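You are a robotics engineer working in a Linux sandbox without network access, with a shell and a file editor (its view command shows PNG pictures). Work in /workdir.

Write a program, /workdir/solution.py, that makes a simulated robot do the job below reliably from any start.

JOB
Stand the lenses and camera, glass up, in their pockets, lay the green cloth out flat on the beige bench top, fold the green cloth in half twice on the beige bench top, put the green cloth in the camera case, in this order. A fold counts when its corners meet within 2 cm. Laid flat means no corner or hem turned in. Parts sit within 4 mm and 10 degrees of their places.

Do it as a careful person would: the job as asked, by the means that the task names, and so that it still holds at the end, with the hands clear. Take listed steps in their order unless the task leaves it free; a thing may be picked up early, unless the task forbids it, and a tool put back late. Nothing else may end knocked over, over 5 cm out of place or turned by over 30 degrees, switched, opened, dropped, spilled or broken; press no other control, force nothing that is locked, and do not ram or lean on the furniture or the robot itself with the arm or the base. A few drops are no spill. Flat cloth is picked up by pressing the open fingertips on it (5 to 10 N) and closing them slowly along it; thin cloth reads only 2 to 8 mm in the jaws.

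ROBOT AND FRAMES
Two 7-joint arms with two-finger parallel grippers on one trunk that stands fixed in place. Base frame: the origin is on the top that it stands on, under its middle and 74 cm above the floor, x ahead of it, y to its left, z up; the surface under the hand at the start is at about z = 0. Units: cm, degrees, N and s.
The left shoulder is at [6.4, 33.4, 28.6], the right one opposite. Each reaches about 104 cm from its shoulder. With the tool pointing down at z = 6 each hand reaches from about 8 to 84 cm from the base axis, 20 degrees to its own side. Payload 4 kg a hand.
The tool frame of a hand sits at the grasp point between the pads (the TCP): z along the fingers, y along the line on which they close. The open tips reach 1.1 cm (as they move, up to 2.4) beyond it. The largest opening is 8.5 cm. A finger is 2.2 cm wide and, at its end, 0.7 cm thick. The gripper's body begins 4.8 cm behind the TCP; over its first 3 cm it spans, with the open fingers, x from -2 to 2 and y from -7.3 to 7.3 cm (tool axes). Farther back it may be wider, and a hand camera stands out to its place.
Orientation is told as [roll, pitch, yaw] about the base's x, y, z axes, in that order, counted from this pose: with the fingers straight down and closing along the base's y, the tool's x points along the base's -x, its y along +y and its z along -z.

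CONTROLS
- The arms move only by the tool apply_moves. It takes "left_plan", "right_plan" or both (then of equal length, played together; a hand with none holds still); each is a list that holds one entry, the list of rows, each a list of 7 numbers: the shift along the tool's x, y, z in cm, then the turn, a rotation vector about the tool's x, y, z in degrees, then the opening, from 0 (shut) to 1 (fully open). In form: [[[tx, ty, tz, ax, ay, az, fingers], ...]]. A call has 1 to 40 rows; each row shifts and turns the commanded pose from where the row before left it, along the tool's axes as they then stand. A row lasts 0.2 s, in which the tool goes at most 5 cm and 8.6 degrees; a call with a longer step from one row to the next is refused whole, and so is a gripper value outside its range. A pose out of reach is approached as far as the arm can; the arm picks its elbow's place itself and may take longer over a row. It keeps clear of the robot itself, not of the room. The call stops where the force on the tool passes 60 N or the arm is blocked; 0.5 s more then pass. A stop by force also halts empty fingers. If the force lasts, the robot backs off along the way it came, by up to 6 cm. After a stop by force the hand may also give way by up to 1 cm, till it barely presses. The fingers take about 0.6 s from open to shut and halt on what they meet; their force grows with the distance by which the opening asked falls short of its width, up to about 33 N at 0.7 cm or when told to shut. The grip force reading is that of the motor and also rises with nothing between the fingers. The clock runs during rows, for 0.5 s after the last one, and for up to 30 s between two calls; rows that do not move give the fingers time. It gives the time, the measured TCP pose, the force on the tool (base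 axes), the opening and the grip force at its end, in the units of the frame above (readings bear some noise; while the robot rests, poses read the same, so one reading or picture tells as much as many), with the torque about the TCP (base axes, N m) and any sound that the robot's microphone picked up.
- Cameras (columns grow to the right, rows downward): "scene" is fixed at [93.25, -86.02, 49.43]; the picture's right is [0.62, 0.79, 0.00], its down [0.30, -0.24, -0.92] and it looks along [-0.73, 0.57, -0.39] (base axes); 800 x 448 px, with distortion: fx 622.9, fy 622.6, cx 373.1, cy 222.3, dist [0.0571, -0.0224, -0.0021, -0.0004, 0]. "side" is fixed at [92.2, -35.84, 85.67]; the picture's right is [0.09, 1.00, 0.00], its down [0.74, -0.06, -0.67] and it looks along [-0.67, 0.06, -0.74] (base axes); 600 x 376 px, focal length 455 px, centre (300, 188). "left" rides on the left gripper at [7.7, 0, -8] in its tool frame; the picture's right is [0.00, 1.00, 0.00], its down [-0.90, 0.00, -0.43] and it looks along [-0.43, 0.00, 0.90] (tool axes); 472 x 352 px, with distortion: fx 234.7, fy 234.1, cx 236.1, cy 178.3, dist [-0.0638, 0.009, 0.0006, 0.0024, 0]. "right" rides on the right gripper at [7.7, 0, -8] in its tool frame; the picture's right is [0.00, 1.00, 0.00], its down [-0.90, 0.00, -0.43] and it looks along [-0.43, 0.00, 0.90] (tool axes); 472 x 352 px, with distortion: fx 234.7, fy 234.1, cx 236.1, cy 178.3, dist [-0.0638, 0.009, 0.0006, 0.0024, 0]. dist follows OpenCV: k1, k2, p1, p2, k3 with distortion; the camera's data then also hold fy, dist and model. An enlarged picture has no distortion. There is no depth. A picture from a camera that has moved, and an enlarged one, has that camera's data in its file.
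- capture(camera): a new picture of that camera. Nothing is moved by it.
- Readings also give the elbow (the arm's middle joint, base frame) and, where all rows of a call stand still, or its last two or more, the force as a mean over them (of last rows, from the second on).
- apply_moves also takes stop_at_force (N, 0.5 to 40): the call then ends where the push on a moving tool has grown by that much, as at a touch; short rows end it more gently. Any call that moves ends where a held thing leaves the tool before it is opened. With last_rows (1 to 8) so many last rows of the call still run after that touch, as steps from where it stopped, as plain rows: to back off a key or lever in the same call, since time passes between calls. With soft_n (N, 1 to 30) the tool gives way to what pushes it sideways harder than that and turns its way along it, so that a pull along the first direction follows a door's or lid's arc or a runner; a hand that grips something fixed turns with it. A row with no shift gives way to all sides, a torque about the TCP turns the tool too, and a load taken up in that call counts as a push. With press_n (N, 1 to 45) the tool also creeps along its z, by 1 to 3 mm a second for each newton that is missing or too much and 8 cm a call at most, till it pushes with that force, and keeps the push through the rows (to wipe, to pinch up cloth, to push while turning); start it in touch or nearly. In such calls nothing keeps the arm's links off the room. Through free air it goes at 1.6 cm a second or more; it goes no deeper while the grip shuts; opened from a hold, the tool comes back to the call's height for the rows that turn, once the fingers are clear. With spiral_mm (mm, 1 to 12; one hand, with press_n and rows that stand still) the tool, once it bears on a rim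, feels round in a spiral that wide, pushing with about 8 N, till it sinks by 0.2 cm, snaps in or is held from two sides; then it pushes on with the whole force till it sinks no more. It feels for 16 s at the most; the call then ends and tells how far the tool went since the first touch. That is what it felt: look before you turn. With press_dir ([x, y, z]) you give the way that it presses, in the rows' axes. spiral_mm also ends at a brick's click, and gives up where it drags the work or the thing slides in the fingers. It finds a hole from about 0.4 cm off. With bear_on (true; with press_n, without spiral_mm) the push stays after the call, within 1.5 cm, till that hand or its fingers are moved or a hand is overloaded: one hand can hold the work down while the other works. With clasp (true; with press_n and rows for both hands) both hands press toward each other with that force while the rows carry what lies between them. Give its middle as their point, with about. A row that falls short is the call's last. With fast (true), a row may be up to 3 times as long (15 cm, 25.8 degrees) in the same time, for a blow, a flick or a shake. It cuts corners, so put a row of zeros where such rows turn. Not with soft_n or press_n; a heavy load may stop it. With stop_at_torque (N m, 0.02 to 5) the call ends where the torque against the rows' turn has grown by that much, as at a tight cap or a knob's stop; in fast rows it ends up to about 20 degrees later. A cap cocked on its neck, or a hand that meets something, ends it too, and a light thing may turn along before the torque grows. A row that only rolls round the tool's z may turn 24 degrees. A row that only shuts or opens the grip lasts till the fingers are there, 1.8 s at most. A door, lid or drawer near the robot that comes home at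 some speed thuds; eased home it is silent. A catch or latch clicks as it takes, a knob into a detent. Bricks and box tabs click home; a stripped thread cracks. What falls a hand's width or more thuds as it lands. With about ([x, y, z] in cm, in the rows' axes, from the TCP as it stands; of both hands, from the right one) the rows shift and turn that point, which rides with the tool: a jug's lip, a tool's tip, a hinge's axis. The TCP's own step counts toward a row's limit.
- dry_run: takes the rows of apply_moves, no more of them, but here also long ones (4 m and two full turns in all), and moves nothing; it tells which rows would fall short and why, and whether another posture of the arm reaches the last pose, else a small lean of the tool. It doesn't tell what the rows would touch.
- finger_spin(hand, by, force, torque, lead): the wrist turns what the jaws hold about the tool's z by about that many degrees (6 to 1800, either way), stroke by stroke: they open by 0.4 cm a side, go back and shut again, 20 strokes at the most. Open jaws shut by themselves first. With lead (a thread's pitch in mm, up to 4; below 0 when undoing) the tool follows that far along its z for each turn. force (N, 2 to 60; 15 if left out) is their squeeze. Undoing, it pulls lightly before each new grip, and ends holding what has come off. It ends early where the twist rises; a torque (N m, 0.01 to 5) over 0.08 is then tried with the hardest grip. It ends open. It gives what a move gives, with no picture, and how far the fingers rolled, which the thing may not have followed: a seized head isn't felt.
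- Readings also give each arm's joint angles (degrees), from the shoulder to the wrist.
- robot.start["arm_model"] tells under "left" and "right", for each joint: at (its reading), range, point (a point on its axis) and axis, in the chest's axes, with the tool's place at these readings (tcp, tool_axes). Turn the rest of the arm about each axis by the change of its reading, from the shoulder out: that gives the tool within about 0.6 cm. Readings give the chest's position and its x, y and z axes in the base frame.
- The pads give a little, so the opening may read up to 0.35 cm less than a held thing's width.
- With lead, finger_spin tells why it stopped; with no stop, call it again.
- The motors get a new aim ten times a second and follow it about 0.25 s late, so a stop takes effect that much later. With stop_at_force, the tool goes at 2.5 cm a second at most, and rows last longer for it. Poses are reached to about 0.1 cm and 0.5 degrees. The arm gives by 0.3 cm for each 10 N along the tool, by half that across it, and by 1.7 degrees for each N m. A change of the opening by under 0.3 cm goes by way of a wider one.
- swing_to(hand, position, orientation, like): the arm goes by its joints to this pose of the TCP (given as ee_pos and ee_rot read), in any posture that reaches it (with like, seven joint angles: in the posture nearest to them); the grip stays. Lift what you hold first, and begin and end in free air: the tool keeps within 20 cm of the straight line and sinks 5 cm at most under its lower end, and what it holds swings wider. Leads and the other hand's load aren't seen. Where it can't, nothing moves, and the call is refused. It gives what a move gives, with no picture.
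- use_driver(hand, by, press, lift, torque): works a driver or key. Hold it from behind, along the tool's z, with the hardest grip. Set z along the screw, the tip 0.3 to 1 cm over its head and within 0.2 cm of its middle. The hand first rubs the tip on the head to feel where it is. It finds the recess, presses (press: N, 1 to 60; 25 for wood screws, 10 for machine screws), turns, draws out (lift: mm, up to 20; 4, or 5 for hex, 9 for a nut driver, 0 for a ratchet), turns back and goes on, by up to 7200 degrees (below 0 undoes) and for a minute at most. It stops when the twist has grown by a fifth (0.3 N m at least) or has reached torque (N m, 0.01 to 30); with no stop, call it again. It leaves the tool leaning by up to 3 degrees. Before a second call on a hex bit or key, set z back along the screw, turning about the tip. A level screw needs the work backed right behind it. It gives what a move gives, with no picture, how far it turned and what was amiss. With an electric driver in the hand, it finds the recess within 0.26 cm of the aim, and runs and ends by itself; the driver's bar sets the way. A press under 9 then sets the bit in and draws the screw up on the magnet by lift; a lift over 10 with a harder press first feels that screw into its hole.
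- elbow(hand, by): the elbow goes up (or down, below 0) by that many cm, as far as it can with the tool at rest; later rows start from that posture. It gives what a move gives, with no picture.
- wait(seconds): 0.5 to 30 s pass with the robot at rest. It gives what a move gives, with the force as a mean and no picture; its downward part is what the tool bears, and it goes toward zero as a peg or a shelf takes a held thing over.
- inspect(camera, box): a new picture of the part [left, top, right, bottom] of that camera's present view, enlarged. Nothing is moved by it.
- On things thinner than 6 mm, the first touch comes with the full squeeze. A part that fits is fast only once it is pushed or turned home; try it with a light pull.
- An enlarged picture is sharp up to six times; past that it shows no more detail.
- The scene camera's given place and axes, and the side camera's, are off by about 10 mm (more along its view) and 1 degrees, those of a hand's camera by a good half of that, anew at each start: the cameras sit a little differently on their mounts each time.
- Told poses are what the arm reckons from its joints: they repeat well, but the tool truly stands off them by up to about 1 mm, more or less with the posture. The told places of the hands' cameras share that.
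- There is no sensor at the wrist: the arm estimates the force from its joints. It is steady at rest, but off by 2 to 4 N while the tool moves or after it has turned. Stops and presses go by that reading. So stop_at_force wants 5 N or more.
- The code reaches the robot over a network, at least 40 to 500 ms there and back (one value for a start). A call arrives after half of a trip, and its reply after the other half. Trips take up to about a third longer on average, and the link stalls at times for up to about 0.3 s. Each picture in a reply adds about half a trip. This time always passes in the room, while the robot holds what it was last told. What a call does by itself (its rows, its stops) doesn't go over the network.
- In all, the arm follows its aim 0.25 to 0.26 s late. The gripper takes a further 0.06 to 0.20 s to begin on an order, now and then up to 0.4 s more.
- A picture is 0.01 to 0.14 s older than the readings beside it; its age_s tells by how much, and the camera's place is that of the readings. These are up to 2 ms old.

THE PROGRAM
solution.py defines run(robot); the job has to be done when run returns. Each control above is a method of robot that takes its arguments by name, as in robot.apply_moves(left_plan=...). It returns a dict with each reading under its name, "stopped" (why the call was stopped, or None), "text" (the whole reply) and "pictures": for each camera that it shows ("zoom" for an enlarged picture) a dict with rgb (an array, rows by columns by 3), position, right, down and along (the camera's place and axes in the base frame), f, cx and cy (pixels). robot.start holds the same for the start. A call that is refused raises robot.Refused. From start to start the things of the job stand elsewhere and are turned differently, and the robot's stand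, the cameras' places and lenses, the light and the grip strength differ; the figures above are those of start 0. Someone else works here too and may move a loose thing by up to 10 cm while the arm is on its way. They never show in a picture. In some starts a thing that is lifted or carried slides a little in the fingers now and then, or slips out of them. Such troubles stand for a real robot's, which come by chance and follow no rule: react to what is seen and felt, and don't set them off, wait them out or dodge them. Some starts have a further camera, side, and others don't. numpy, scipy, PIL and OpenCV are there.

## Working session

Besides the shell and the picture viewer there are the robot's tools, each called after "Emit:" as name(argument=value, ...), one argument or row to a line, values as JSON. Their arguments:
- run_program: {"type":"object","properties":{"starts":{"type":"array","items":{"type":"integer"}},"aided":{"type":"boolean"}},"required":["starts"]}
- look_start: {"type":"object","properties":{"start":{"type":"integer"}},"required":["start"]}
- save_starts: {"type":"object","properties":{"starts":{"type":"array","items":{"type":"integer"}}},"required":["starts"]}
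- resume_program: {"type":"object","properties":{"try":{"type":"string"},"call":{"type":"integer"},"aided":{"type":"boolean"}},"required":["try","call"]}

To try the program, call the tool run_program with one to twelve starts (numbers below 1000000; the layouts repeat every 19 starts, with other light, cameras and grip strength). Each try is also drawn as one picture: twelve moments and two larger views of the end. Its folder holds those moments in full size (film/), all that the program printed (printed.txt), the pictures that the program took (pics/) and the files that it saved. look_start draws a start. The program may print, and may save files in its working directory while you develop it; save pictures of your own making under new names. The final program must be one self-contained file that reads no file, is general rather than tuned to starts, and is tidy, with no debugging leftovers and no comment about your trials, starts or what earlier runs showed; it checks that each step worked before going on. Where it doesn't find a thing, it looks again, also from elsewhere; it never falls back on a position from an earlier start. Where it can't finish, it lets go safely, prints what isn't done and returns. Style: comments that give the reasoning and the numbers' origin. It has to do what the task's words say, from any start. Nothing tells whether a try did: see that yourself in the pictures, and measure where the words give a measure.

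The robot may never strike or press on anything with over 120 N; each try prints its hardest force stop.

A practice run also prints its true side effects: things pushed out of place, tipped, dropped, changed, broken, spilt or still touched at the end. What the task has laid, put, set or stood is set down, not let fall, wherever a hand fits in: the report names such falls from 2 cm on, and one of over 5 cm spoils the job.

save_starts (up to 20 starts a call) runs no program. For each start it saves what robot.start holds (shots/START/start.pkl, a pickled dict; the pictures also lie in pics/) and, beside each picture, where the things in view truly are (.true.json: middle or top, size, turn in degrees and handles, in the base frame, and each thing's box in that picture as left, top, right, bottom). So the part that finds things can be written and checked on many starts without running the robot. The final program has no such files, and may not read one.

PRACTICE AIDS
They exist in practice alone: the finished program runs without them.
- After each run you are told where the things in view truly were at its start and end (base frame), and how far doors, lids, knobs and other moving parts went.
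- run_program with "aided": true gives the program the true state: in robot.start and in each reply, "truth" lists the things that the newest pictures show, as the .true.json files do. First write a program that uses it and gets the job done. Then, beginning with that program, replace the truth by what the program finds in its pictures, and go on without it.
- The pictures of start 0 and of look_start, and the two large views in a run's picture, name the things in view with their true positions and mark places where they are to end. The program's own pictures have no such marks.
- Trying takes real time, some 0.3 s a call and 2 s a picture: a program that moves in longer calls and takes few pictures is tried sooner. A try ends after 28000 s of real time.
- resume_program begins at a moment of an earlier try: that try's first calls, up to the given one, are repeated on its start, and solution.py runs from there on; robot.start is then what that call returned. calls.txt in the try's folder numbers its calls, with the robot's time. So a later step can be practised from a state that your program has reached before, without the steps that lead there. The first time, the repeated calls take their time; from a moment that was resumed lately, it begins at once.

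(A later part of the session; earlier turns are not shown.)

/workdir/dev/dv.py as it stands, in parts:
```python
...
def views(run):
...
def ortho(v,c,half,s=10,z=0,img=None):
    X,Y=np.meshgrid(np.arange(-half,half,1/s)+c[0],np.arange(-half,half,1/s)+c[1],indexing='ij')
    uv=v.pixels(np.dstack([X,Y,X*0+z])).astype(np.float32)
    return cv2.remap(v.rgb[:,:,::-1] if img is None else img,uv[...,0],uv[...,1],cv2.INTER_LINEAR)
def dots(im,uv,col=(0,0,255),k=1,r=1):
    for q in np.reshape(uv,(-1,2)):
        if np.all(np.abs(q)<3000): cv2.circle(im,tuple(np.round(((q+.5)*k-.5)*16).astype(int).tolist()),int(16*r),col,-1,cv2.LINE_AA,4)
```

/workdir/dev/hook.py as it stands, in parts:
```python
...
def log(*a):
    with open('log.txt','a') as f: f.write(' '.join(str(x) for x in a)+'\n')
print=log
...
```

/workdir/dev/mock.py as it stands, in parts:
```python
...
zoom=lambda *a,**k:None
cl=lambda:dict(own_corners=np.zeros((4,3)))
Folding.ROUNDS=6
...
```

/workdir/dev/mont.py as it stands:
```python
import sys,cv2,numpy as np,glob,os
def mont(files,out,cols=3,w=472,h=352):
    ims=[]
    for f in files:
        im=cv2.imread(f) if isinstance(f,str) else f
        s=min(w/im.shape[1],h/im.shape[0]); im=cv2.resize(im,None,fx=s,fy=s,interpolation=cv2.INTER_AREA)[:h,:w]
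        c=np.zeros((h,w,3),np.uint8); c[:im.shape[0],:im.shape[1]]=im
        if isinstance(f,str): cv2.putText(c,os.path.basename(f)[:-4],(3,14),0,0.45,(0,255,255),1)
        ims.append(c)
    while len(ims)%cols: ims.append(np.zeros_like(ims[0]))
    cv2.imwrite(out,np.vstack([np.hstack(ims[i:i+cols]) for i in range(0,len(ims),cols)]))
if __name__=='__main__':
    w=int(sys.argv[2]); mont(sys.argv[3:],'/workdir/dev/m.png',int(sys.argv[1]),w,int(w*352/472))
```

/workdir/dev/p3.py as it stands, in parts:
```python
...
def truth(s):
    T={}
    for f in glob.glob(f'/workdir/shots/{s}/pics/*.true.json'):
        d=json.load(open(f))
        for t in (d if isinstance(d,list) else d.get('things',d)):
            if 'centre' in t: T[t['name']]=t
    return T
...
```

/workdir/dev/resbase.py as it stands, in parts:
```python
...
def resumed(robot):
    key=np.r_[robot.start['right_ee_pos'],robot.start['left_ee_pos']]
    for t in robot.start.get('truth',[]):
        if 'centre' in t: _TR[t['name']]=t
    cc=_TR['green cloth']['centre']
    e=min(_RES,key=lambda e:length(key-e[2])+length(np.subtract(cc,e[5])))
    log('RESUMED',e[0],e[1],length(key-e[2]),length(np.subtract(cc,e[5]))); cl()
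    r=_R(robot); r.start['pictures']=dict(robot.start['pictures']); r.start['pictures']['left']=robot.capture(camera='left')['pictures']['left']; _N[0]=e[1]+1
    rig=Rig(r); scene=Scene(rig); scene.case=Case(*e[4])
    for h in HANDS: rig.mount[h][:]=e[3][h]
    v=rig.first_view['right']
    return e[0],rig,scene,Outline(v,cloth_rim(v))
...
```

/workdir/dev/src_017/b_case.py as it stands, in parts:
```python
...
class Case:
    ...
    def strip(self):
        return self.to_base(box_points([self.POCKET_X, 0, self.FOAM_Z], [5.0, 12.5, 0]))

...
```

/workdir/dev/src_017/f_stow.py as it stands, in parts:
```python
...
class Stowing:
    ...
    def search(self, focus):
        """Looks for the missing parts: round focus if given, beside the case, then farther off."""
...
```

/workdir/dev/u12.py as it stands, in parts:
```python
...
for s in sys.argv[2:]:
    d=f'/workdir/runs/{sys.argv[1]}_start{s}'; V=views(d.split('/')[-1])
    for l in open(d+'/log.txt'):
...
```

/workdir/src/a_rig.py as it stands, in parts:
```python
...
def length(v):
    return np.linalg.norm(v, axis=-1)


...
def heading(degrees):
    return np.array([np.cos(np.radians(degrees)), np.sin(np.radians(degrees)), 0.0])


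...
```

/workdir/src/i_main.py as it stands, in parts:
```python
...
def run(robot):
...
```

```bash
cd /workdir; cat > dev/v1.py <<'E'
# per edge pinch: touch z/force, closed z/force, result
import sys,glob,re,numpy as np
for d in sorted(glob.glob(f'/workdir/runs/{sys.argv[1]}_start*'),key=lambda d:int(d.split('start')[1])):
    s=d.split('start')[1]; L=open(d+'/log.txt').read().split('\n'); kind=None
    for i,l in enumerate(L):
        if l.startswith(('tail','apex')): kind=l[:4]
        if l.startswith('SURVEY'): kind=None
        if l.startswith('take') and kind==sys.argv[2]:
            j=i
            while not L[j].startswith(('pinch','Looking')): j+=1
            rows=[re.search(r'[lr] \[(.*?)\] F\[(.*?)\] w(\S+) g(\S+)',x) for x in L[i:j] if ' apply' in x]
            sh=[x for x in L[i:j] if x.startswith('shift')]
            k=[n for n,x in enumerate([x for x in L[i:j] if ' apply' in x or x.startswith('shift')]) if x.startswith('shift')]
            if not k: continue
            rows=rows[k[0]:k[0]+3]
            v=[x.split()[1] for x in L[i:j] if x.startswith('   view')]
            print(s,'v'+v[0],re.search(r'spot=array\((.*?)\)',l)[1],'way%.0f'%float(re.search(r'way=np.float64\((.*?)\)',l)[1]),re.search(r'\[\(array\((.*?)\)',l)[1],' | '.join('z%.2f F%s w%s'%(float(r[1].split()[2]),r[2].split()[2],r[3]) for r in rows),L[j].split()[2])
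E
python3 dev/v1.py 018 tail
```

```text
63 v53 [ 49.73, -43.76,   0.  ] way201 [-34.27, -11.19,   0.  ] z3.25 F2. w3.80 | z2.48 F8. w3.84 | z2.65 F9. w0.00 0.0
63 v60 [ 48.55, -40.12,   0.  ] way197 [-27.35,  -6.29,   0.  ] z3.25 F2. w3.76 | z2.53 F8. w3.80 | z2.62 F11. w0.16 0.16
63 v80 [ 36.52, -39.44,   0.  ] way174 [-19.72,   3.83,   0.  ] z3.19 F2. w3.76 | z2.59 F9. w3.80 | z2.77 F8. w0.16 0.16
63 v86 [ 39.11, -35.12,   0.  ] way218 [-7.52, -3.37,  0.  ] z3.10 F1. w3.84 | z2.45 F9. w3.84 | z2.62 F8. w0.16 0.16
63 v107 [ 44.85, -34.69,   0.  ] way189 [-16.1 ,  -0.62,   0.  ] z3.24 F1. w3.80 | z2.54 F6. w3.84 | z2.62 F7. w0.20 0.16
64 v50 [ 46.35, -32.97,   0.  ] way201 [-15.65,  -3.84,   0.  ] z3.19 F-2. w3.75 | z2.53 F6. w3.84 | z2.65 F4. w0.15 0.15
64 v75 [ 47.49, -24.25,   0.  ] way-142 [-1.2 ,  1.55,  0.  ] z3.01 F-2. w3.75 | z2.38 F7. w3.81 | z2.55 F5. w0.15 0.15
65 v57 [ 45.38, -34.94,   0.  ] way186 [-20.09,  -0.23,   0.  ] z3.19 F2. w3.76 | z2.57 F9. w3.80 | z2.71 F10. w0.00 0.0
65 v64 [ 48.72, -33.74,   0.  ] way193 [-19.91,  -2.71,   0.  ] z3.18 F1. w3.83 | z2.55 F7. w3.89 | z2.64 F8. w0.00 0.0
65 v71 [ 44.77, -32.62,   0.  ] way203 [-11.81,  -2.88,   0.  ] z3.13 F0. w3.76 | z2.51 F9. w3.80 | z2.67 F8. w0.00 0.0
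65 v76 [ 46.26, -28.97,   0.  ] way196 [-8.23, -0.28,  0.  ] z3.15 F1. w3.83 | z2.45 F8. w3.89 | z2.62 F8. w0.16 0.16
65 v82 [ 34.8 , -28.52,   0.  ] way194 [-4.35,  0.94,  0.  ] z3.02 F2. w3.76 | z2.36 F9. w3.83 | z2.54 F8. w0.20 0.2
66 v50 [ 48.35, -33.13,   0.  ] way197 [-15.86,  -2.84,   0.  ] z3.19 F-2. w3.74 | z2.59 F7. w3.78 | z2.73 F7. w0.00 0.0
66 v71 [ 40.99, -22.23,   0.  ] way197 [-0.56,  1.88,  0.  ] z2.97 F-1. w3.82 | z2.37 F6. w3.86 | z2.55 F5. w0.00 0.0
66 v77 [ 47.61, -30.9 ,   0.  ] way200 [-11.94,  -2.27,   0.  ] z3.14 F-2. w3.82 | z2.52 F6. w3.94 | z2.64 F4. w0.20 0.16
66 v84 [ 46.15, -29.37,   0.  ] way205 [-8.08, -1.6 ,  0.  ] z3.17 F-2. w3.74 | z2.50 F7. w3.78 | z2.68 F7. w0.20 0.16
66 v91 [ 47.61, -28.39,   0.  ] way-129 [-6.56, -4.98,  0.  ] z3.12 F-1. w3.82 | z2.51 F7. w3.86 | z2.67 F6. w0.20 0.16
67 v48 [ 49.62, -43.6 ,   0.  ] way194 [-35.4 ,  -6.79,   0.  ] z3.17 F-2. w3.84 | z2.48 F4. w3.93 | z2.57 F5. w0.44 0.17
67 v76 [ 37.74, -33.46,   0.  ] way194 [-8.23, -0.06,  0.  ] z3.18 F-3. w3.84 | z2.39 F5. w3.93 | z2.57 F5. w0.17 0.17
67 v102 [ 33.06, -40.14,   0.  ] way180 [-15.99,   2.05,   0.  ] z3.23 F-3. w3.84 | z2.46 F7. w3.93 | z2.58 F5. w0.08 0.08
67 v107 [ 47.73, -29.52,   0.  ] way211 [-11.29,  -4.5 ,   0.  ] z3.16 F-5. w3.84 | z2.44 F6. w3.97 | z2.58 F6. w0.17 0.17
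68 v60 [ 48.91, -43.41,   0.  ] way203 [-30.09, -11.05,   0.  ] z3.21 F-1. w3.84 | z2.61 F6. w3.88 | z2.80 F8. w0.15 0.15
68 v78 [ 40.87, -40.35,   0.  ] way186 [-24.06,  -0.72,   0.  ] z3.23 F-2. w3.80 | z2.62 F6. w3.80 | z2.81 F4. w0.36 0.21
68 v85 [ 44.4 , -38.35,   0.  ] way187 [-24.04,  -1.23,   0.  ] z3.25 F-0. w3.76 | z2.54 F5. w3.84 | z2.68 F9. w0.04 0.0
68 v91 [ 46.23, -41.59,   0.  ] way205 [-26.12, -10.27,   0.  ] z3.24 F1. w3.84 | z2.57 F7. w3.88 | z2.75 F9. w0.15 0.15
68 v98 [ 47.15, -40.2 ,   0.  ] way191 [-27.85,  -3.48,   0.  ] z3.24 F-1. w3.76 | z2.56 F6. w3.80 | z2.67 F7. w0.21 0.15
69 v48 [ 48.98, -31.52,   0.  ] way179 [-19.97,   2.2 ,   0.  ] z3.21 F-0. w3.84 | z2.56 F7. w3.89 | z2.71 F8. w0.17 0.17
69 v69 [ 31.38, -32.77,   0.  ] way154 [-13.53,   8.76,   0.  ] z3.12 F2. w3.84 | z2.52 F9. w3.92 | z2.72 F9. w0.17 0.17
69 v74 [ 45.51, -26.76,   0.  ] way186 [-8.16,  1.09,  0.  ] z3.18 F2. w3.84 | z2.48 F9. w3.84 | z2.70 F10. w0.11 0.11
69 v81 [ 47.12, -34.9 ,   0.  ] way202 [-19.25,  -5.75,   0.  ] z3.21 F0. w3.81 | z2.58 F7. w3.84 | z2.67 F8. w0.36 0.17
70 v48 [ 49.27, -38.7 ,   0.  ] way208 [-22.03,  -9.72,   0.  ] z3.36 F-2. w3.76 | z2.49 F6. w3.81 | z2.58 F6. w0.19 0.16
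70 v79 [ 37.45, -34.28,   0.  ] way222 [-7.26, -3.89,  0.  ] z3.15 F-1. w3.84 | z2.36 F7. w3.87 | z2.47 F8. w0.19 0.19
70 v100 [ 36.48, -35.19,   0.  ] way191 [-12.15,  -0.38,   0.  ] z3.23 F-2. w3.84 | z2.50 F6. w3.84 | z2.70 F5. w0.16 0.16
71 v48 [ 46.52, -32.23,   0.  ] way199 [-15.73,  -3.52,   0.  ] z3.20 F-0. w3.84 | z2.42 F8. w3.88 | z2.58 F6. w0.12 0.12
71 v73 [ 44.98, -28.69,   0.  ] way200 [-8.19, -0.91,  0.  ] z3.13 F-1. w3.84 | z2.38 F7. w3.84 | z2.55 F6. w0.09 0.09
71 v78 [ 39.72, -27.93,   0.  ] way180 [-0.  ,  1.96,  0.  ] z3.01 F0. w3.81 | z2.33 F7. w3.84 | z2.56 F8. w0.40 0.15
71 v84 [ 33.31, -19.21,   0.  ] way213 [-1.08,  1.64,  0.  ] z2.96 F0. w3.75 | z2.30 F9. w3.75 | z2.48 F8. w0.15 0.15
72 v53 [ 43.78, -41.36,   0.  ] way211 [-21.5 , -10.84,   0.  ] z3.25 F0. w3.81 | z2.56 F7. w3.85 | z2.65 F8. w0.00 0.0
72 v59 [ 49.24, -37.22,   0.  ] way201 [-23.11,  -6.76,   0.  ] z3.20 F-1. w3.85 | z2.55 F7. w3.88 | z2.62 F7. w0.10 0.1
72 v65 [ 38.43, -40.59,   0.  ] way188 [-20.08,  -0.81,   0.  ] z3.26 F-0. w3.74 | z2.53 F8. w3.81 | z2.70 F6. w0.17 0.17
72 v71 [ 33.54, -47.33,   0.  ] way173 [-31.51,   5.87,   0.  ] z3.11 F-1. w3.85 | z2.56 F7. w3.88 | z2.71 F7. w0.17 0.17
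72 v77 [ 42.96, -34.25,   0.  ] way209 [-11.45,  -4.09,   0.  ] z3.14 F2. w3.74 | z2.55 F8. w3.81 | z2.76 F10. w0.66 0.17
72 v83 [ 41.36, -42.62,   0.  ] way206 [-22.32,  -9.02,   0.  ] z3.30 F0. w3.81 | z2.57 F8. w3.85 | z2.71 F9. w0.21 0.17
72 v89 [ 41.98, -31.75,   0.  ] way206 [-8.03, -1.82,  0.  ] z3.10 F0. w3.85 | z2.41 F8. w3.88 | z2.58 F8. w0.00 0.0
73 v48 [ 48.95, -36.92,   0.  ] way201 [-23.05,  -6.94,   0.  ] z3.13 F0. w3.84 | z2.55 F8. w3.88 | z2.75 F8. w0.00 0.0
73 v54 [ 37.24, -30.79,   0.  ] way222 [-1.32,  1.45,  0.  ] z2.98 F-1. w3.75 | z2.35 F8. w3.81 | z2.51 F8. w0.12 0.12
73 v72 [ 34.54, -42.49,   0.  ] way186 [-20.09,  -0.23,   0.  ] z3.28 F2. w3.84 | z2.55 F8. w3.84 | z2.71 F10. w0.25 0.19
73 v100 [ 41.93, -32.41,   0.  ] way221 [-7.32, -3.78,  0.  ] z3.21 F0. w3.84 | z2.45 F8. w3.84 | z2.63 F8. w0.15 0.15
```

```bash
cd /workdir/dev; cat > v2.py <<'E'
from dv import *
import re,subprocess
out=subprocess.run(['python3','v1.py',sys.argv[1],sys.argv[2]],capture_output=True,text=True).stdout.strip().split('\n')
ims=[];VV={}
rows=[(float(l.split()[-1]),l) for l in out]; rows.sort(key=lambda r:r[0])
for w,l in rows[:int(sys.argv[3])]:
    s,n=l.split()[:2]; n=int(n[1:]); spot=np.array(eval(re.search(r'\[.*?\]',l)[0])); way=float(re.search(r'way(\S+)',l)[1])
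    if s not in VV: VV[s]=views(f'{sys.argv[1]}_start{s}')
    v=VV[s][n-1]; half=6; sc=20; im=ortho(v,spot,half,sc,0.15); im=np.clip(im*(200/np.percentile(im,90)),0,255).astype(np.uint8)
    px=lambda q:[(q[1]-spot[1]+half)*sc,(q[0]-spot[0]+half)*sc]
    z=''
    for q in v.truth['green cloth']['own_corners']:
        dots(im,px(q),r=2)
        if length(np.array(q)-spot)<5: z+=' z%.1f'%q[2]
    for back in (0,3.8):
        a,b=[np.int32(px(spot-back*heading(way)+k*1.1*heading(way+90))) for k in(-1,1)]; cv2.line(im,a.tolist(),b.tolist(),(0,0,0),1)
    cv2.putText(im,f'{s} v{n} w{w}{z}',(3,12),0,0.45,(255,255,255),1); ims.append(im)
mont(ims,'m.png',6,240,240)
E
OMP_NUM_THREADS=1 python3 v2.py 018 tail 30
```

```text
(no output)
```

View /workdir/dev/m.png

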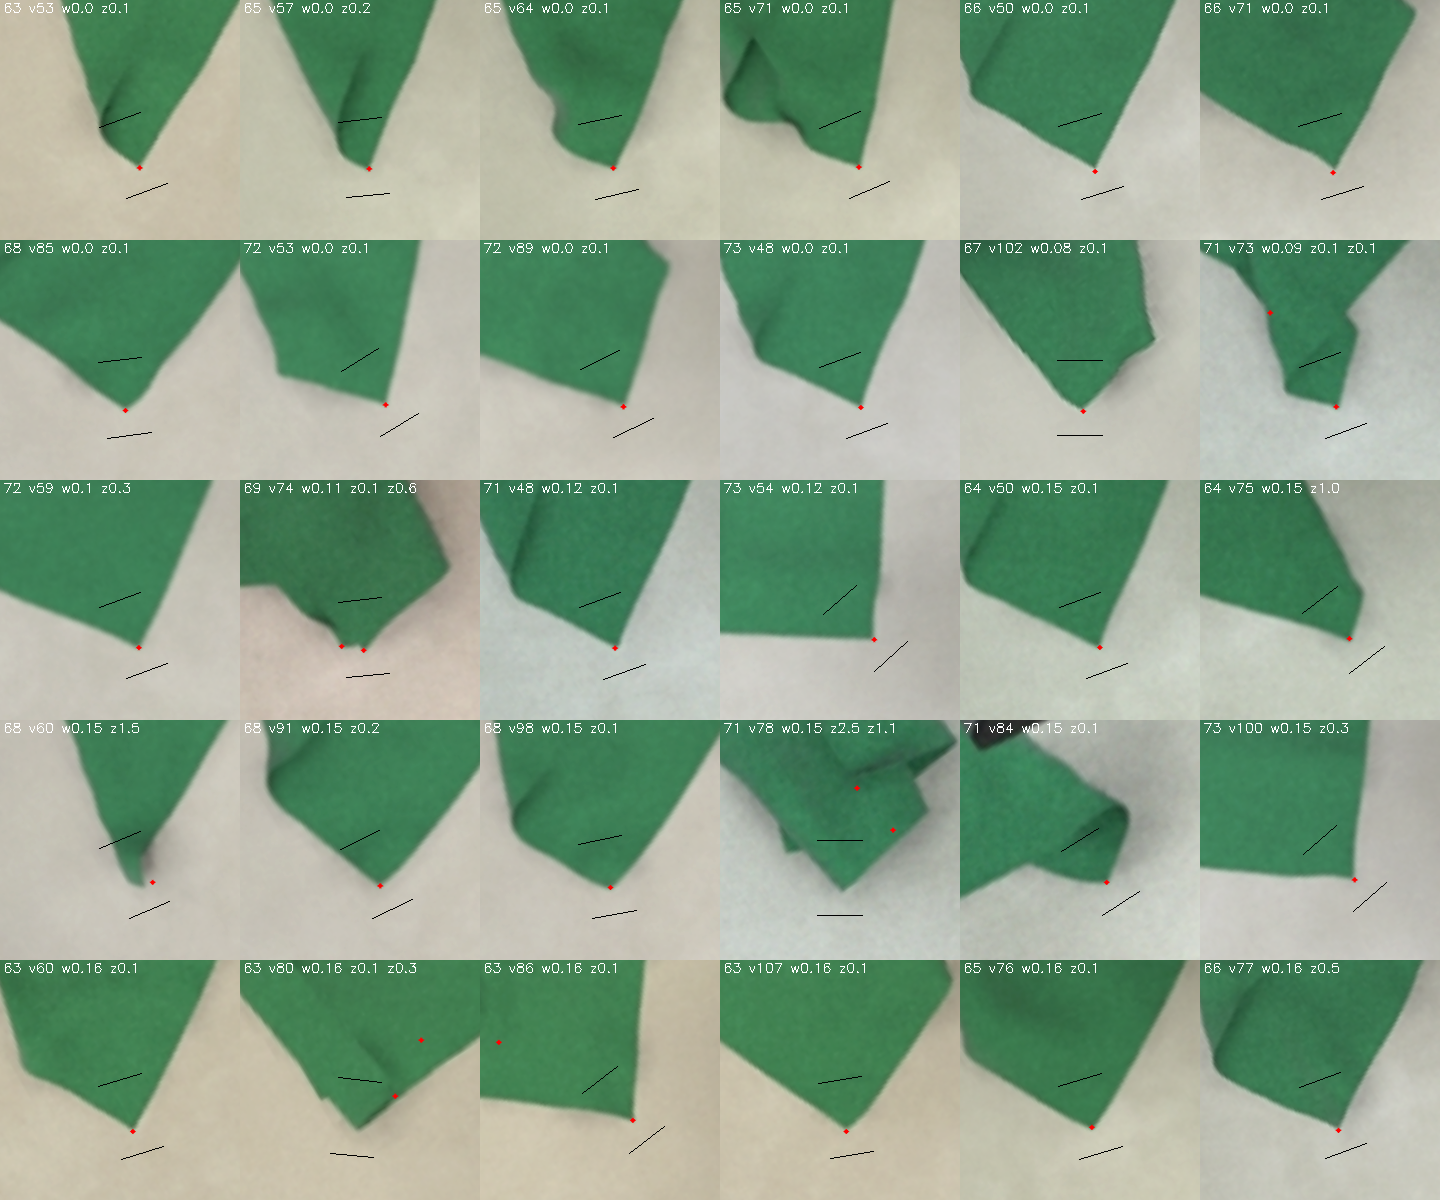

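```bash
cd /workdir; for s in 65 71; do echo == $s; grep -n -B5 -A3 -m3 "stopped in row\|fell short" runs/018_start$s/log.txt | cut -c1-260 | head -44; done; echo; grep -v "^   " runs/018_start62/log.txt | cut -c1-150 | tail -42 | head -30
```

```text
== 65
37-   #33 88s/125 apply l [35.49 44.65  9.55] F[ 6. -1. -2.] w5.80 g0 el[30. 44. 62.] 
38-   view 17 left #34
39-close [35.3  43.61  2.4 ] [0.15 0.07 0.08] 19.83862038482593 0.9270833333333334
40-   #35 91s/129 apply l [35.56 44.58  4.7 ] F[-0.  1.  0.] w5.80 g0 el[32. 45. 59.] 
41-   #36 93s/132 apply l [35.57 44.65  4.74] F[ 0. -0. -0.] w3.60 g21 el[31. 46. 60.] 
42:   #37 96s/137 apply l [32.71 30.39 11.24] F[ 0.  1. -1.] w2.45 g0 el[21. 33. 68.] stopped in row 12 (left hand): the held thing left the tool; the commanded pose is now the measured one
43:Looking again: stopped in row 12 (left hand): the held thing left the tool; the commanded pose is now the measured one
44-   #38 98s/138 apply l [32.73 30.42 11.24] F[-1.  1. -1.] w3.92 g0 el[21. 33. 68.] 
45-   #39 99s/139 apply l [32.67 30.43 19.28] F[-0.  0. -2.] w3.92 g0 el[14. 33. 70.] 
46-   #40 101s/142 apply l [32.67 30.47 21.24] F[-1.  2. -2.] w8.48 g0 el[13. 33. 70.] 
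--
191-   view 50 right #143
192-pocket gold lens [ 0.01 -0.    0.  ] 0.014904173455287684 0.9402985074626866
193-   view 51 right #144
194-pocket blue camera [-0.04  0.    0.  ] 0.017744379522579075 0.9550561797752809
195-   #145 324s/365 apply l [40.03 15.   29.85] F[-1.  2.  0.] w8.51 g0 el[14. 30. 70.] 
196:   #146 326s/367 apply r [31.57  0.88 24.12] F[-2. 13. -1.] w8.51 g0 el[ 13. -23.  69.] stopped in row 8 (right hand): the force on the tool passed its limit at 60 N (the readings are from after the stops so far: 1, the hardest at 60 N
197-Looking again: stopped in row 8 (right hand): the force on the tool passed its limit at 60 N (the readings are from after the stop) (hand on the other arm); the commanded pose is now the measured one.
198-   #147 328s/369 apply l [40.55 13.38 30.54] F[ 16. -19.   4.] w8.51 g1 el[14. 30. 70.]  stops so far: 1, the hardest at 60 N
199-Looking again: the left hand fell short of its aim.
== 71
134-   view 41 right #99
135-pocket gold lens [0.01 0.04 0.  ] 0.028808388356192743 0.9705882352941176
136-   view 42 right #100
137-pocket blue camera [-0.01  0.01  0.  ] 0.061834560179337084 0.9120879120879121
138-   #101 196s/272 apply l [40.09 15.02 29.74] F[1. 1. 1.] w8.53 g0 el[15. 31. 70.] 
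139:   #102 198s/274 apply r [30.84  3.75 23.43] F[ 3. -0.  0.] w8.53 g0 el[ 17. -21.  68.] stopped in row 7 (right hand): the force on the tool passed its limit at 60 N (the readings are from after the stops so far: 1, the hardest at 60 N
140:Looking again: stopped in row 7 (right hand): the force on the tool passed its limit at 60 N (the readings are from after the stop); the commanded pose is now the measured one.
141-   #103 200s/276 apply l [40.44 14.44 30.14] F[  9. -10.   3.] w8.59 g3 el[15. 31. 70.]  stops so far: 1, the hardest at 60 N
142:   #104 202s/278 apply r [33.01 -3.49 25.39] F[ 0. -0. -1.] w8.53 g0 el[ 15. -24.  69.] stopped in row 6 (left hand): the arm was blocked (hand on the other arm); the commanded pose is now the measu stops so far: 2, the hardest at 60 N
143-Looking again: stopped in row 6 (left hand): the arm was blocked (hand on the other arm); the commanded pose is now the measured one.
144-   #105 204s/280 apply l [40.94 12.14 30.51] F[ 13. -42.  12.] w8.56 g1 el[16. 30. 70.]  stops so far: 2, the hardest at 60 N
145-Looking again: the left hand fell short of its aim.

close [27.72  6.42  3.61] [ 0.03 -0.03 -0.02] 0.1098235131505393 0.9263157894736842
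case near [36.5  -9.01  0.04] 1.0
held [ 24.99 -11.82   7.56] [ 0.   -0.02  0.06] 0.36427852824400664 0.9864864864864865
short 0.08624633357382638
case [36.55 -9.02  0.03] 1.0
pocket black lens [-0.01 -0.01  0.  ] 0.04242209752891165 0.9565217391304348
found {'blue camera': (array([29.74, 21.15,  2.04]), 1), 'gold lens': (array([54.31,  5.89,  2.14]), 1), 'black lens': (array([ 24.93, -11.84,   4.4 ]
found {'blue camera': (array([29.74, 21.15,  2.04]), 1), 'gold lens': (array([54.31,  5.89,  2.14]), 1), 'black lens': (array([ 24.93, -11.84,   4.4 ]
found {'blue camera': (array([29.74, 21.15,  2.04]), 1), 'gold lens': (array([54.31,  5.89,  2.14]), 1), 'black lens': (array([ 24.93, -11.84,   4.4 ]
found {'blue camera': (array([29.74, 21.15,  2.04]), 1), 'gold lens': (array([54.31,  5.89,  2.14]), 1), 'black lens': (array([ 24.93, -11.84,   4.4 ]
found {'blue camera': (array([29.74, 21.15,  2.04]), 1), 'gold lens': (array([54.31,  5.89,  2.14]), 1), 'black lens': (array([ 24.93, -11.84,   4.4 ]
found {'blue camera': (array([29.74, 21.15,  2.04]), 1), 'gold lens': (array([54.31,  5.89,  2.14]), 1), 'black lens': (array([ 24.93, -11.84,   4.4 ]
shift gold lens left 4.068830111023368 0 4.5 [24.94 -6.22  3.8 ]
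close [54.35  5.97  2.11] [ 0.04  0.08 -0.03] 0.282803481533948 0.9791666666666666
case near [36.52 -9.04  0.  ] 1.0
held [24.88 -6.08  6.84] [-0.   -0.   -0.02] 0.3575925490331484 0.8507462686567164
short -0.022507174203252767
case [36.52 -9.03  0.  ] 1.0
pocket black lens [-0.01 -0.02  0.  ] 0.05629148505539299 0.9571428571428572
pocket gold lens [ 0.05 -0.05  0.  ] 0.002694693442585577 0.9393939393939394
found {'blue camera': (array([29.74, 21.15,  2.04]), 1), 'black lens': (array([ 24.91, -11.85,   4.4 ]), 0), 'gold lens': (array([24.96, -6.28,  3.8 ]
found {'blue camera': (array([29.74, 21.15,  2.04]), 1), 'black lens': (array([ 24.91, -11.85,   4.4 ]), 0), 'gold lens': (array([24.96, -6.28,  3.8 ]
found {'blue camera': (array([29.74, 21.15,  2.04]), 1), 'black lens': (array([ 24.91, -11.85,   4.4 ]), 0), 'gold lens': (array([24.96, -6.28,  3.8 ]
found {'blue camera': (array([29.74, 21.15,  2.04]), 1), 'black lens': (array([ 24.91, -11.85,   4.4 ]), 0), 'gold lens': (array([24.96, -6.28,  3.8 ]
found {'blue camera': (array([29.74, 21.15,  2.04]), 1), 'black lens': (array([ 24.91, -11.85,   4.4 ]), 0), 'gold lens': (array([24.96, -6.28,  3.8 ]
found {'blue camera': (array([29.74, 21.15,  2.04]), 1), 'black lens': (array([ 24.91, -11.85,   4.4 ]), 0), 'gold lens': (array([24.96, -6.28,  3.8 ]
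shift blue camera right 4.220389643673077 0 6.4 [24.92 -0.63  3.7 ]
close [29.79 21.22  2.05] [0.05 0.07 0.02] 0.679937184859105 0.9719626168224299
case near [36.55 -9.   -0.02] 0.8333333333333334
held [24.93 -0.61  7.11] [ 0.   -0.    0.12] 0.8118026026884541 0.9518072289156626
```

```bash
cd /workdir; cat src/f_stow.py
```

```text
# ---------------------------------------------------------------- standing the parts in their pockets

Grip = collections.namedtuple("Grip", "pose width spin slant")
Shift = collections.namedtuple("Shift", "cost hand part grip opening goal goal_pose bent_back")


def follow(pose, old, new):
    """The tool pose that stands to the part new as pose stands to old."""
    if old.name == CAMERA:
        turned = new.axes @ old.axes.T
    else:  # a lens is the same all round
        turned = turn(np.cross(old.axis, new.axis), np.degrees(np.arccos(min(old.axis @ new.axis, 1))))
    return new.middle + turned @ (pose[0] - old.middle), turned @ pose[1]


def grips(part):
    """The ways to hold a part across its axis: spun about it, and slanted from it."""
    if part.name == CAMERA:
        spins = np.arange(0, 360, 90)
    else:
        spins = bearing(part.axes[2]) + np.arange(0, 360, 15)  # the first closes level
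    for spin in spins:
        width = 2 * (CAMERA_HALF_LENGTH if part.name == CAMERA and spin % 180 else part.radius)
        for slant in (0, 12, -12, 24, -24, 50, 56, 62, 90, -90, 145):
            own = turn(UP, spin) @ turn([0, 1, 0], slant) @ DOWN
            cos, sin = abs(own[2, 2]), abs(own[2, 0])
            # The axis crosses the pads at depth under the glass; the tips reach on beyond it.
            if abs(slant) < 30:  # the pads' corners stay 0.35 cm off the foam once it is seated
                beyond = 0.8
                depth = min(Case.POCKET_Z + part.height - Case.FOAM_Z - 0.35, 2.6) - beyond * cos - 1.1 * sin
            else:  # and 0.3 cm off the bench while it lies
                beyond = np.clip((part.radius - 0.3 - 1.1 * cos) / sin, 0.3, 1.0)
                depth = part.height / 2 - 0.2
            p = (part.height / 2 - depth) * UP + (beyond - tip_reach(width)) * own[:, 2]
            yield Grip((part.to_base(p), part.axes @ own), width, spin, slant)


def pose_cost(hand, pose, opening, relief, bent_back=False):
    """Small for an easy pose with room all round the hand, 100 or more for an impossible one."""
    load = strain(hand, *pose, bent_back)
    if load > 1.05:
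        return 100.0
    points = posed(hand_skin(opening), pose)
    if relief.room(points, 0.2) < 0.15 or relief.cramped(points):
        return 100.0
    return (2 * load + 60 * max(load - 0.92, 0) + 4 * (relief.room(points, 0.6) < 0.15)
            + 1.5 * (relief.room(points, 1.2) < 0.15))


class Stowing:
    """Stands the lenses and the camera in their pockets."""

    def __init__(self, scene):
        self.scene, self.rig = scene, scene.rig
        self.failures = collections.Counter()
        self.held = self.held_at = None  # the part in the fingers, and the tool's pose when it was there

    def run(self):
        scene, shift, focus = self.scene, None, None
        for _ in range(16):  # four parts, each stood up first, and as many tries again
            try:
                if focus is not None:
                    let_go(self.rig)
                if shift and (focus is not None or scene.seated(shift.part.name)):
                    scene.check_pockets(shift.hand)
                if len(scene.parts) < len(SHAPES):
                    self.search(shift.goal.middle if shift and focus is None else focus)
                focus = None
                shifts = [self.plan(part) for name, part in scene.parts.items() if not scene.seated(name)]
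                if not any(shifts):
                    return
                # Far pockets first, so that nothing is carried over a filled one.
                shift = min(filter(None, shifts),
                            key=lambda shift: shift.cost + 3 * list(SHAPES).index(shift.part.name))
                self.carry_out(shift)
            except Trouble as trouble:
                print(f"Looking again: {trouble}")
                focus = at_height(self.rig.pose(shift.hand if shift else "left")[0], 2)
                scene.parts = {name: part for name, part in scene.parts.items() if scene.seated(name)}
                if shift:
                    self.failures[shift.part.name, shift.hand, shift.grip.slant] += 1

    def search(self, focus):
        """Looks for the missing parts: round focus if given, beside the case, then farther off."""
        scene = self.scene
        spots = [scene.case.to_base([x, y, 2]) for x, y in ((4, 22), (2, 0), (0, 42), (2, -25), (-14, 15))]
        for spot in spots if focus is None else [focus, *spots]:
            hand = "left" if spot[1] > -20 else "right"
            scene.park(OTHER[hand])
            views = [scene.look_at(hand, spot, 33, 24, toward, twist)
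                     for toward, twist in ((-80, 50), (180, 0), (80, -50))]
            missing = [name for name in SHAPES if name not in scene.parts]
            scene.parts.update(find_parts(missing, views, scene.case, (max(spot[0] - 26, 8), spot[1] - 20),
                                          (58, spot[1] + 20), scene.parts.values()))
            print("found", {name: (part.middle, round(part.tilt)) for name, part in scene.parts.items()})
            if len(scene.parts) == len(SHAPES):
                return

    def plan(self, part):
        """The best way to take a part to its pocket; failing that, to put it on a free spot in a
        handier pose; or None."""
        case, relief = self.scene.case, self.scene.relief(without=part.name)
        picks = []
        for hand, grip in itertools.product(HANDS, grips(part)):
            cost, opening = min((pose_cost(hand, grip.pose, grip.width + spare, relief) + fine, grip.width + spare)
                                for spare, fine in ((2.2, 0), (1.2, 1)))
            if cost < 100:
                cost += abs(grip.slant) / 8 + 4 * self.failures[part.name, hand, grip.slant]
                picks.append((cost, hand, grip, opening))
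        picks.sort(key=lambda pick: pick[0])

        def shift(pick, spot, yaw, pitch):
            cost, hand, grip, opening = pick
            axes = turn(UP, yaw) @ turn([0, 1, 0], pitch) @ DOWN
            held = part.carried(grip.pose, (np.zeros(3), axes))
            goal = Part(part.name, spot - UP * (skin(part.name, 0.6)[0] @ held.axes[2]).min(), held.axes)
            pose = goal.middle - held.middle, axes
            cost += pose_cost(hand, pose, grip.width + 1.2, relief, pitch > 30) + length(spot - part.middle) / 15
            # One that has to lie is handiest with its glass away from the robot.
            cost += (goal.tilt > 45) * (30 - 10 * goal.axis[0])
            return Shift(cost, hand, part, grip, opening, goal, pose, bool(pitch > 30))

        shifts = [shift(pick, case.pocket(part.name), case.pose[2] + pick[2].spin + yaw, pick[2].slant)
                  for pick in picks if abs(pick[2].slant) < 30
                  for yaw in range(0, 360, 180 if part.name == CAMERA else 20)]
        if all(option.cost >= 100 for option in shifts):
            shifts = [shift(pick, spot, easy_yaw(pick[1], spot) + yaw, pitch)
                      for spot in self.free_spots(relief) for pick in picks[:10]
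                      for pitch in pick[2].slant - np.array([-90, 0, 90]) if -30 < pitch < 65
                      for yaw in ((0,) if pitch > 30 else (-90, -45, 0, 45, 90))]
        return min((option for option in shifts if option.cost < 100), key=lambda option: option.cost,
                   default=None)

    def free_spots(self, relief):
        """Level spots in and beside the case, with room for the hand round them."""
        case = self.scene.case
        for spot in case.to_base(plane_grid((-3, -21), (13, 34), 3.0, 0).reshape(-1, 3)):
            ground = case.height(spot + circle(2.9, 0, 12))
            spot[2] = ground.max()
            if np.ptp(ground) == 0 and relief.room(spot[None], 4.6) > -1.0 and spot[0] < 50:
                yield spot

    def carry_out(self, shift):
        scene, rig, hand, goal = self.scene, self.rig, shift.hand, shift.goal
        print("shift", goal.name, hand, shift.cost, shift.grip.slant, shift.opening, goal.middle)
        scene.park(OTHER[hand])
        self.pick_up(shift)
        del scene.parts[goal.name]
        if shift.bent_back:
            self.carry(hand, (shift.goal_pose[0], tool_axes(easy_yaw(hand, goal.middle))))
        if within(scene.case.to_own(goal.middle), *Case.FOAM):
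            goal = self.insert(shift)
        else:
            self.carry(hand, shift.goal_pose)
            if self.lower(hand, goal, 0.0) > 1.0:
                raise Trouble(f"something is in the way of the {goal.name}")
        rig.move({hand: [(*rig.pose(hand), rig.width(hand) + 1.3)]}, speed=4, rest=1)
        rig.move({hand: [raised(rig.pose(hand), 4.5)]}, speed=8)
        scene.parts[goal.name] = goal

    def load(self, hand):
        """The held part, in the base frame."""
        return self.held.carried(self.held_at, self.rig.pose(hand))

    def pick_up(self, shift):
        """Takes a last look from just above the part and grips it."""
        scene, rig, hand, part = self.scene, self.rig, shift.hand, shift.part
        scene.travel(hand, raised(shift.grip.pose, 3.0), shift.opening)
        view = rig.look(hand, box_points(part.middle, 3.2))
        seen, share = refit_part(part, view, scene.hiding(view, part), on_support(scene.case), all_round(0.35))
        print("close", seen.middle, seen.middle - part.middle, seen.tilt, share)
        if share < 0.65 or seen.axis @ part.axis < 0.9:
            raise Trouble(f"the {part.name} isn't where it was")
        pose = follow(shift.grip.pose, part, seen)
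        rig.glide({hand: [(at_height(pose[0], rig.pose(hand)[0][2] - 0.5), pose[1]), pose]},
                  speed=2.5, stop_at_force=9)
        rig.move({hand: [(*pose, shift.grip.width - 1.2)]}, speed=4, rest=2)
        if not -0.6 < rig.width(hand) - shift.grip.width < 0.25:
            raise Trouble(f"the fingers didn't close on the {part.name}")
        self.held, self.held_at = seen, pose

    def carry(self, hand, pose):
        """Takes the held part to above a pose. Carried low, it falls little if it slips."""
        rig = self.rig
        p, axes = rig.pose(hand)
        points = np.vstack([hand_skin(round(rig.width(hand), 1)), (np.vstack(self.load(hand).bodies()) - p) @ axes])
        rig.glide({hand: low_way(hand, (p, axes), pose, points, self.scene.relief(), 1.4)}, speed=12, rest=1)
        rig.raise_elbow(hand)

    def measure_held(self, hand):
        """Finds where the part really is in the fingers. It can slide and swivel between the pads,
        mostly downward, but stays midway between them and square to them."""
        held = self.load(hand)
        view = self.rig.look(hand, box_points(held.middle, 3.2))
        across = view.tool[1][:, 1]
        level = np.cross(across, UP)

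        def pads(part):
            off = part.middle - held.middle
            return [3 * off @ across, 2 * off @ level, 0.5 * off[2], 6 * part.axis @ across]

        starts = [np.r_[side * level - down * UP, swivel * across] for down in (0, 0.4, 0.8, 1.3)
                  for side, swivel in ((0, 0), (0, -1.2), (0, 1.2), (0.4, 0), (-0.4, 0))]
        seen, share = refit_part(held, view, view.fingers(), pads, starts)
        print("held", seen.middle, seen.middle - held.middle, seen.tilt, share)
        if share < 0.6:
            raise Trouble(f"the {held.name} has turned in the fingers")
        self.held, self.held_at = seen, view.tool

    def lower(self, hand, goal, depth):
        """Lowers the held part to goal, which lies in a hole of that depth, till it meets something.
        Gives how far (cm) it stays above."""
        rig = self.rig
        self.measure_held(hand)
        pose = follow(rig.pose(hand), self.held, goal)
        mouth = raised(pose, depth + 0.5)
        rig.glide({hand: [raised(mouth, max(rig.pose(hand)[0][2] - mouth[0][2], 0)), mouth]}, speed=6, rest=1)
        rig.move({hand: [raised(pose, -0.1)]}, speed=2, stop_at_force=9)
        if rig.width(hand) < rig.opening[hand] + 0.5:
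            raise Trouble(f"the {goal.name} has slipped out")
        if depth and abs(rig.pose(hand)[0][2] - pose[0][2] - depth) < 0.4:  # it sits on the rim
            rig.move({hand: [rig.pose(hand)]}, press_n=9, spiral_mm=3, press_dir=(-pose[1][2]).tolist())
        print("short", rig.pose(hand)[0][2] - pose[0][2])
        return rig.pose(hand)[0][2] - pose[0][2]

    def insert(self, shift):
        """Stands the held part in its pocket. Both are measured from one posture just before, so
        that the arm's errors cancel."""
        scene, rig, hand = self.scene, self.rig, shift.hand
        planned_for = scene.case.origin, scene.case.axes

        def goal():
            return shift.goal.carried(planned_for, (scene.case.origin, scene.case.axes))

        for _ in range(3):
            self.carry(hand, follow(shift.goal_pose, shift.goal, goal()))
            case, share = fit_case([rig.look(hand)], [scene.case], [self.load(hand), *scene.parts.values()])
            print("case near", case.pose, share)
            if share > 0.8 and length(case.pocket(shift.part.name) - scene.case.pocket(shift.part.name)) < 0.6:
                scene.follow_case(case)
                if self.lower(hand, goal(), Case.FOAM_Z - Case.POCKET_Z) < 0.6:
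                    return goal()
            rig.move({hand: [raised(rig.pose(hand), 8)]}, speed=6)
            scene.measure_case(hand)
        raise Trouble(f"the {shift.part.name} doesn't go into its pocket")


def let_go(rig):
    """Lowers whatever a hand holds till it rests, opens the hand and lifts it clear."""
    for hand in HANDS:
        p, axes = rig.pose(hand)
        if rig.width(hand) > rig.opening[hand] + 0.5:
            rig.move({hand: [(at_height(p, 2.0), axes)]}, speed=2.5, stop_at_force=7)
        if rig.opening[hand] < FULL_OPENING:
            rig.move({hand: [(*rig.pose(hand), min(rig.width(hand) + 1.5, FULL_OPENING))]}, speed=4, rest=1)
            rig.move({hand: [raised(rig.pose(hand), 8)]}, speed=10)
```

```bash
cd /workdir; sed -n 95,254p src/c_parts.py; grep -n "view\|^found" runs/018_start62/log.txt | cut -c1-40 | sed -n 14,24p | tr '\n' ';'; cd dev; python3 mont.py 3 472 ../runs/018_start62/v01[4-9].png
```

```text
                    self.to_base(np.vstack([circle(BARREL_RADIUS, z, 36) for z in (top - BARREL_HEIGHT, top)]))]
        bevel = 0.12
        return [self.to_base(np.vstack([circle(r - a, s * (top - bevel + a), 36)
                                        for s in (-1, 1) for a in (0, bevel)]))]

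    def edges(self, view):
        """Points and tangents, in the base frame, on its outline and the borders of band and glass."""
        points, tangents = [], []
        bodies = self.bodies()
        facing = self.axis @ unit(view.eye - self.to_base([0, 0, self.height / 2]))
        for k, body in enumerate(bodies):
            hull = body[cv2.convexHull(view.pixels(body).astype(np.float32), returnPoints=False)[:, 0]]
            hull = np.vstack([hull, hull[:1]])
            run = np.r_[0, np.cumsum(length(np.diff(view.pixels(hull), axis=0)))]
            even = np.linspace(0, run[-1], 60 // (k + 1), endpoint=False)
            rim = np.array([np.interp(even, run, column) for column in hull.T]).T
            shown = np.ones(len(rim), bool)
            if len(bodies) == 2 and k == (facing < 0):  # the piece behind the other
                shown = sample(view.cover([bodies[1 - k]]), view.pixels(rim)) == 0
            points.append(rim[shown])
            tangents.append(unit(np.diff(hull, axis=0))[np.searchsorted(run, even, "right") - 1][shown])
        normals = circle(1, 0, 24) @ self.axes.T
        rings = [(GLASS_RADIUS, 0)] + [(self.radius, down) for down in BAND if self.name != CAMERA]
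        for radius, down in rings:
            ring = self.to_base(circle(radius, self.height / 2 - down, 24))
            shown = (unit(view.eye - ring) * (normals if down else self.axis)).sum(axis=1) > 0.3
            points.append(ring[shown])
            tangents.append(np.cross(self.axis, normals)[shown])
        return np.vstack(points), np.vstack(tangents)


def fit_part(part, views, hidden, extra=lambda part: [], reaches=(0.35, 0.2, 0.1)):
    """Fits a part to its edges in these views, leaving out what the masks in hidden cover;
    extra(part) gives further errors to keep small. Also gives the share of the edges that fit."""
    def errors(values):
        trial = part.nudged(values)
        return np.concatenate([edge_errors(view, trial.to_base(own), edges) for view, own, edges in found]
                              + [extra(trial)])

    for reach in reaches:
        found = []
        for view, mask in zip(views, hidden):
            points, tangents = part.edges(view)
            shown = view.inside(view.pixels(points)) & (sample(mask, view.pixels(points)) == 0)
            if shown.sum() > 15:
                found.append((view, (points[shown] - part.middle) @ part.axes,
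                              find_edges(view, points[shown], tangents[shown], reach)))
        if not found:
            return part, 0.0
        part = part.nudged(settle(errors, np.zeros(6), np.full(6, 0.1), reach / 3, 4))
    weights = np.concatenate([edges[2] for _, _, edges in found])
    left = np.abs(errors(np.zeros(6)))[:len(weights)]
    return part, float(np.mean((weights > 0.2) & (left < weights * reaches[-1] / 2)))


def refit_part(part, view, hidden, extra, nudges, reaches=(0.35, 0.2, 0.1)):
    """The best of the fits in one view that start from the part nudged in these ways."""
    return max((fit_part(part.nudged(nudge), [view], [hidden], extra, reaches) for nudge in nudges),
               key=lambda fit: fit[1])


def all_round(radius):
    """Nudges: none, and six level ones."""
    return np.pad(circle(radius, 0, 6), ((1, 0), (0, 3)))


def ramp(values, low, high):
    return np.clip((values - low) / (high - low), 0, 1)


def material_votes(view):
    """For each material, how much each pixel speaks for it (over 0) or against it (down to -1).
    The limits are logarithms of ratios to the bench's colour, measured under many lights; the
    rarer a colour is on this bench, the more it counts."""
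    red, green, blue = np.moveaxis(np.log(view.smooth / view.bench_colour()), 2, 0)
    cold = blue - red
    return np.array([
        5.0 * ramp(cold, 0.45, 0.7), 2.5 * ramp(cold, 0.45, 0.8), 2.5 * ramp(green - blue, 0.12, 0.35),
        2.2 * ramp(-green, 0.5, 0.9) * ramp(-cold, -0.42, -0.26),
        ramp(green, -0.75, -0.45) * ramp(-np.abs(cold - 0.1), -0.2, -0.06) * (1.1 + ramp(green, 0.15, 0.45)),
    ], np.float32) - 1


def colour_scores(name, middles, axes, views, votes, step):
    """For each of many poses, the votes for what the part would show there, in cm2 a view."""
    points, normals, materials = skin(name, step)
    points = middles[:, None] + points @ np.swapaxes(axes, -1, -2)
    normals = normals @ np.swapaxes(axes, -1, -2)
    total = 0
    for view, vote in zip(views, votes):
        pixels = view.pixels(points)
        area = np.maximum((normals @ unit(view.eye - middles)[..., None])[..., 0], 0) * view.inside(pixels)
        column, row = np.moveaxis(np.clip(pixels + 0.5, 0, view.size - 1).astype(int), -1, 0)
        total = total + (area * vote[materials, row, column]).sum(axis=1)
    return total / len(views)


def resting_height(name, middles, axes, case):
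    """The height of the middle at which a part so placed and turned touches what is under it."""
    points = skin(name, 0.6)[0] @ np.swapaxes(axes, -1, -2)
    return (case.height(middles[..., None, :] + points, -0.25) - points[..., 2]).max(axis=-1)


def stable_axes(name):
    """The ways in which a part can stand or lie on a flat top."""
    lying = [turn(UP, yaw) @ turn([0, 1, 0], 90) for yaw in range(0, 360, 30)]
    if name != CAMERA:
        return [np.eye(3), DOWN] + lying
    return ([turn(UP, yaw) @ way for yaw in range(0, 180, 45) for way in (np.eye(3), DOWN)]
            + lying + [axes @ turn(UP, 90) for axes in lying])


def guess_part(name, views, votes, case, low, high):
    """The few likeliest poses of a part between low and high, from colours alone."""
    grid = plane_grid(low, high, 0.7, 0).reshape(-1, 3)
    grid[:, 2] = case.height(grid)
    blurred = [ndimage.gaussian_filter(vote, (0, *0.25 * view.focal / view.eye[2]))
               for view, vote in zip(views, votes)]
    peaks = []
    for axes in stable_axes(name):
        middles = grid - UP * (skin(name, 0.6)[0] @ axes[2]).min()
        scores = colour_scores(name, middles, axes, views, blurred, 1.1)
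        peaks.append((scores.max(), middles[scores.argmax()], axes))
    dice = np.random.default_rng(0)
    guesses = []
    for _, middle, axes in sorted(peaks, key=lambda peak: -peak[0])[:5] + peaks[:1]:
        for spread in (1.0, 0.7, 0.5, 0.3):
            middles = middle + dice.normal(0, 0.35 * spread, (150, 3))
            tries = Rotation.from_rotvec(dice.normal(0, 12 * spread, (150, 3)), degrees=True).as_matrix() @ axes
            middles[0], tries[0] = middle, axes
            middles[:, 2] = resting_height(name, middles, tries, case)
            scores = colour_scores(name, middles, tries, views, votes, 0.6)
            middle, axes = middles[scores.argmax()], tries[scores.argmax()]
        guesses.append(Part(name, middle, axes))
    return guesses


def on_support(case):
    """An error for fit_part that keeps the part on what it stands on."""
    return lambda part: [2 * (part.middle[2] - resting_height(part.name, part.middle, part.axes, case))]


def find_parts(names, views, case, low, high, known=()):
    """Those of the named parts that these views show between low and high; the parts in known
    are not to be mistaken for them."""
    hidden = [view.fingers() for view in views]
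    votes = [material_votes(view) for view in views]
    found = {}
    # The plainest come first, so that the silver lens isn't made up of their glass and bands.
    for name in sorted(names, key=lambda name: MATERIALS.index(SHAPES[name][2])):
        bodies = [body for part in (*known, *found.values()) for body in part.bodies()]
        masks = [cv2.dilate(mask | view.cover(bodies), np.ones((3, 3))) for view, mask in zip(views, hidden)]
        free = [np.where(mask, np.minimum(vote, 0) / 2, vote) for vote, mask in zip(votes, masks)]
        best = 0.0
        for guess in guess_part(name, views, free, case, low, high):
            part, share = fit_part(guess, views, masks, on_support(case), (0.35, 0.2))
            score = colour_scores(name, part.middle[None], part.axes, views, free, 0.3)[0]
            if share > 0.6 and score > (0.6 if name == "silver lens" else 3.0) and share * score > best:
                best, found[name] = share * score, part
    return found
29:   view 14 left #27;31:   view 15 left #29;33:   view 16 left #31;34:found {'blue camera': (array([29.74, ;36:   view 17 left #33;38:   view 18 left #35;40:   view 19 left #37;41:found {'blue camera': (array([29.74, ;43:   view 20 left #39;45:   view 21 left #41;47:   view 22 left #43;
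```

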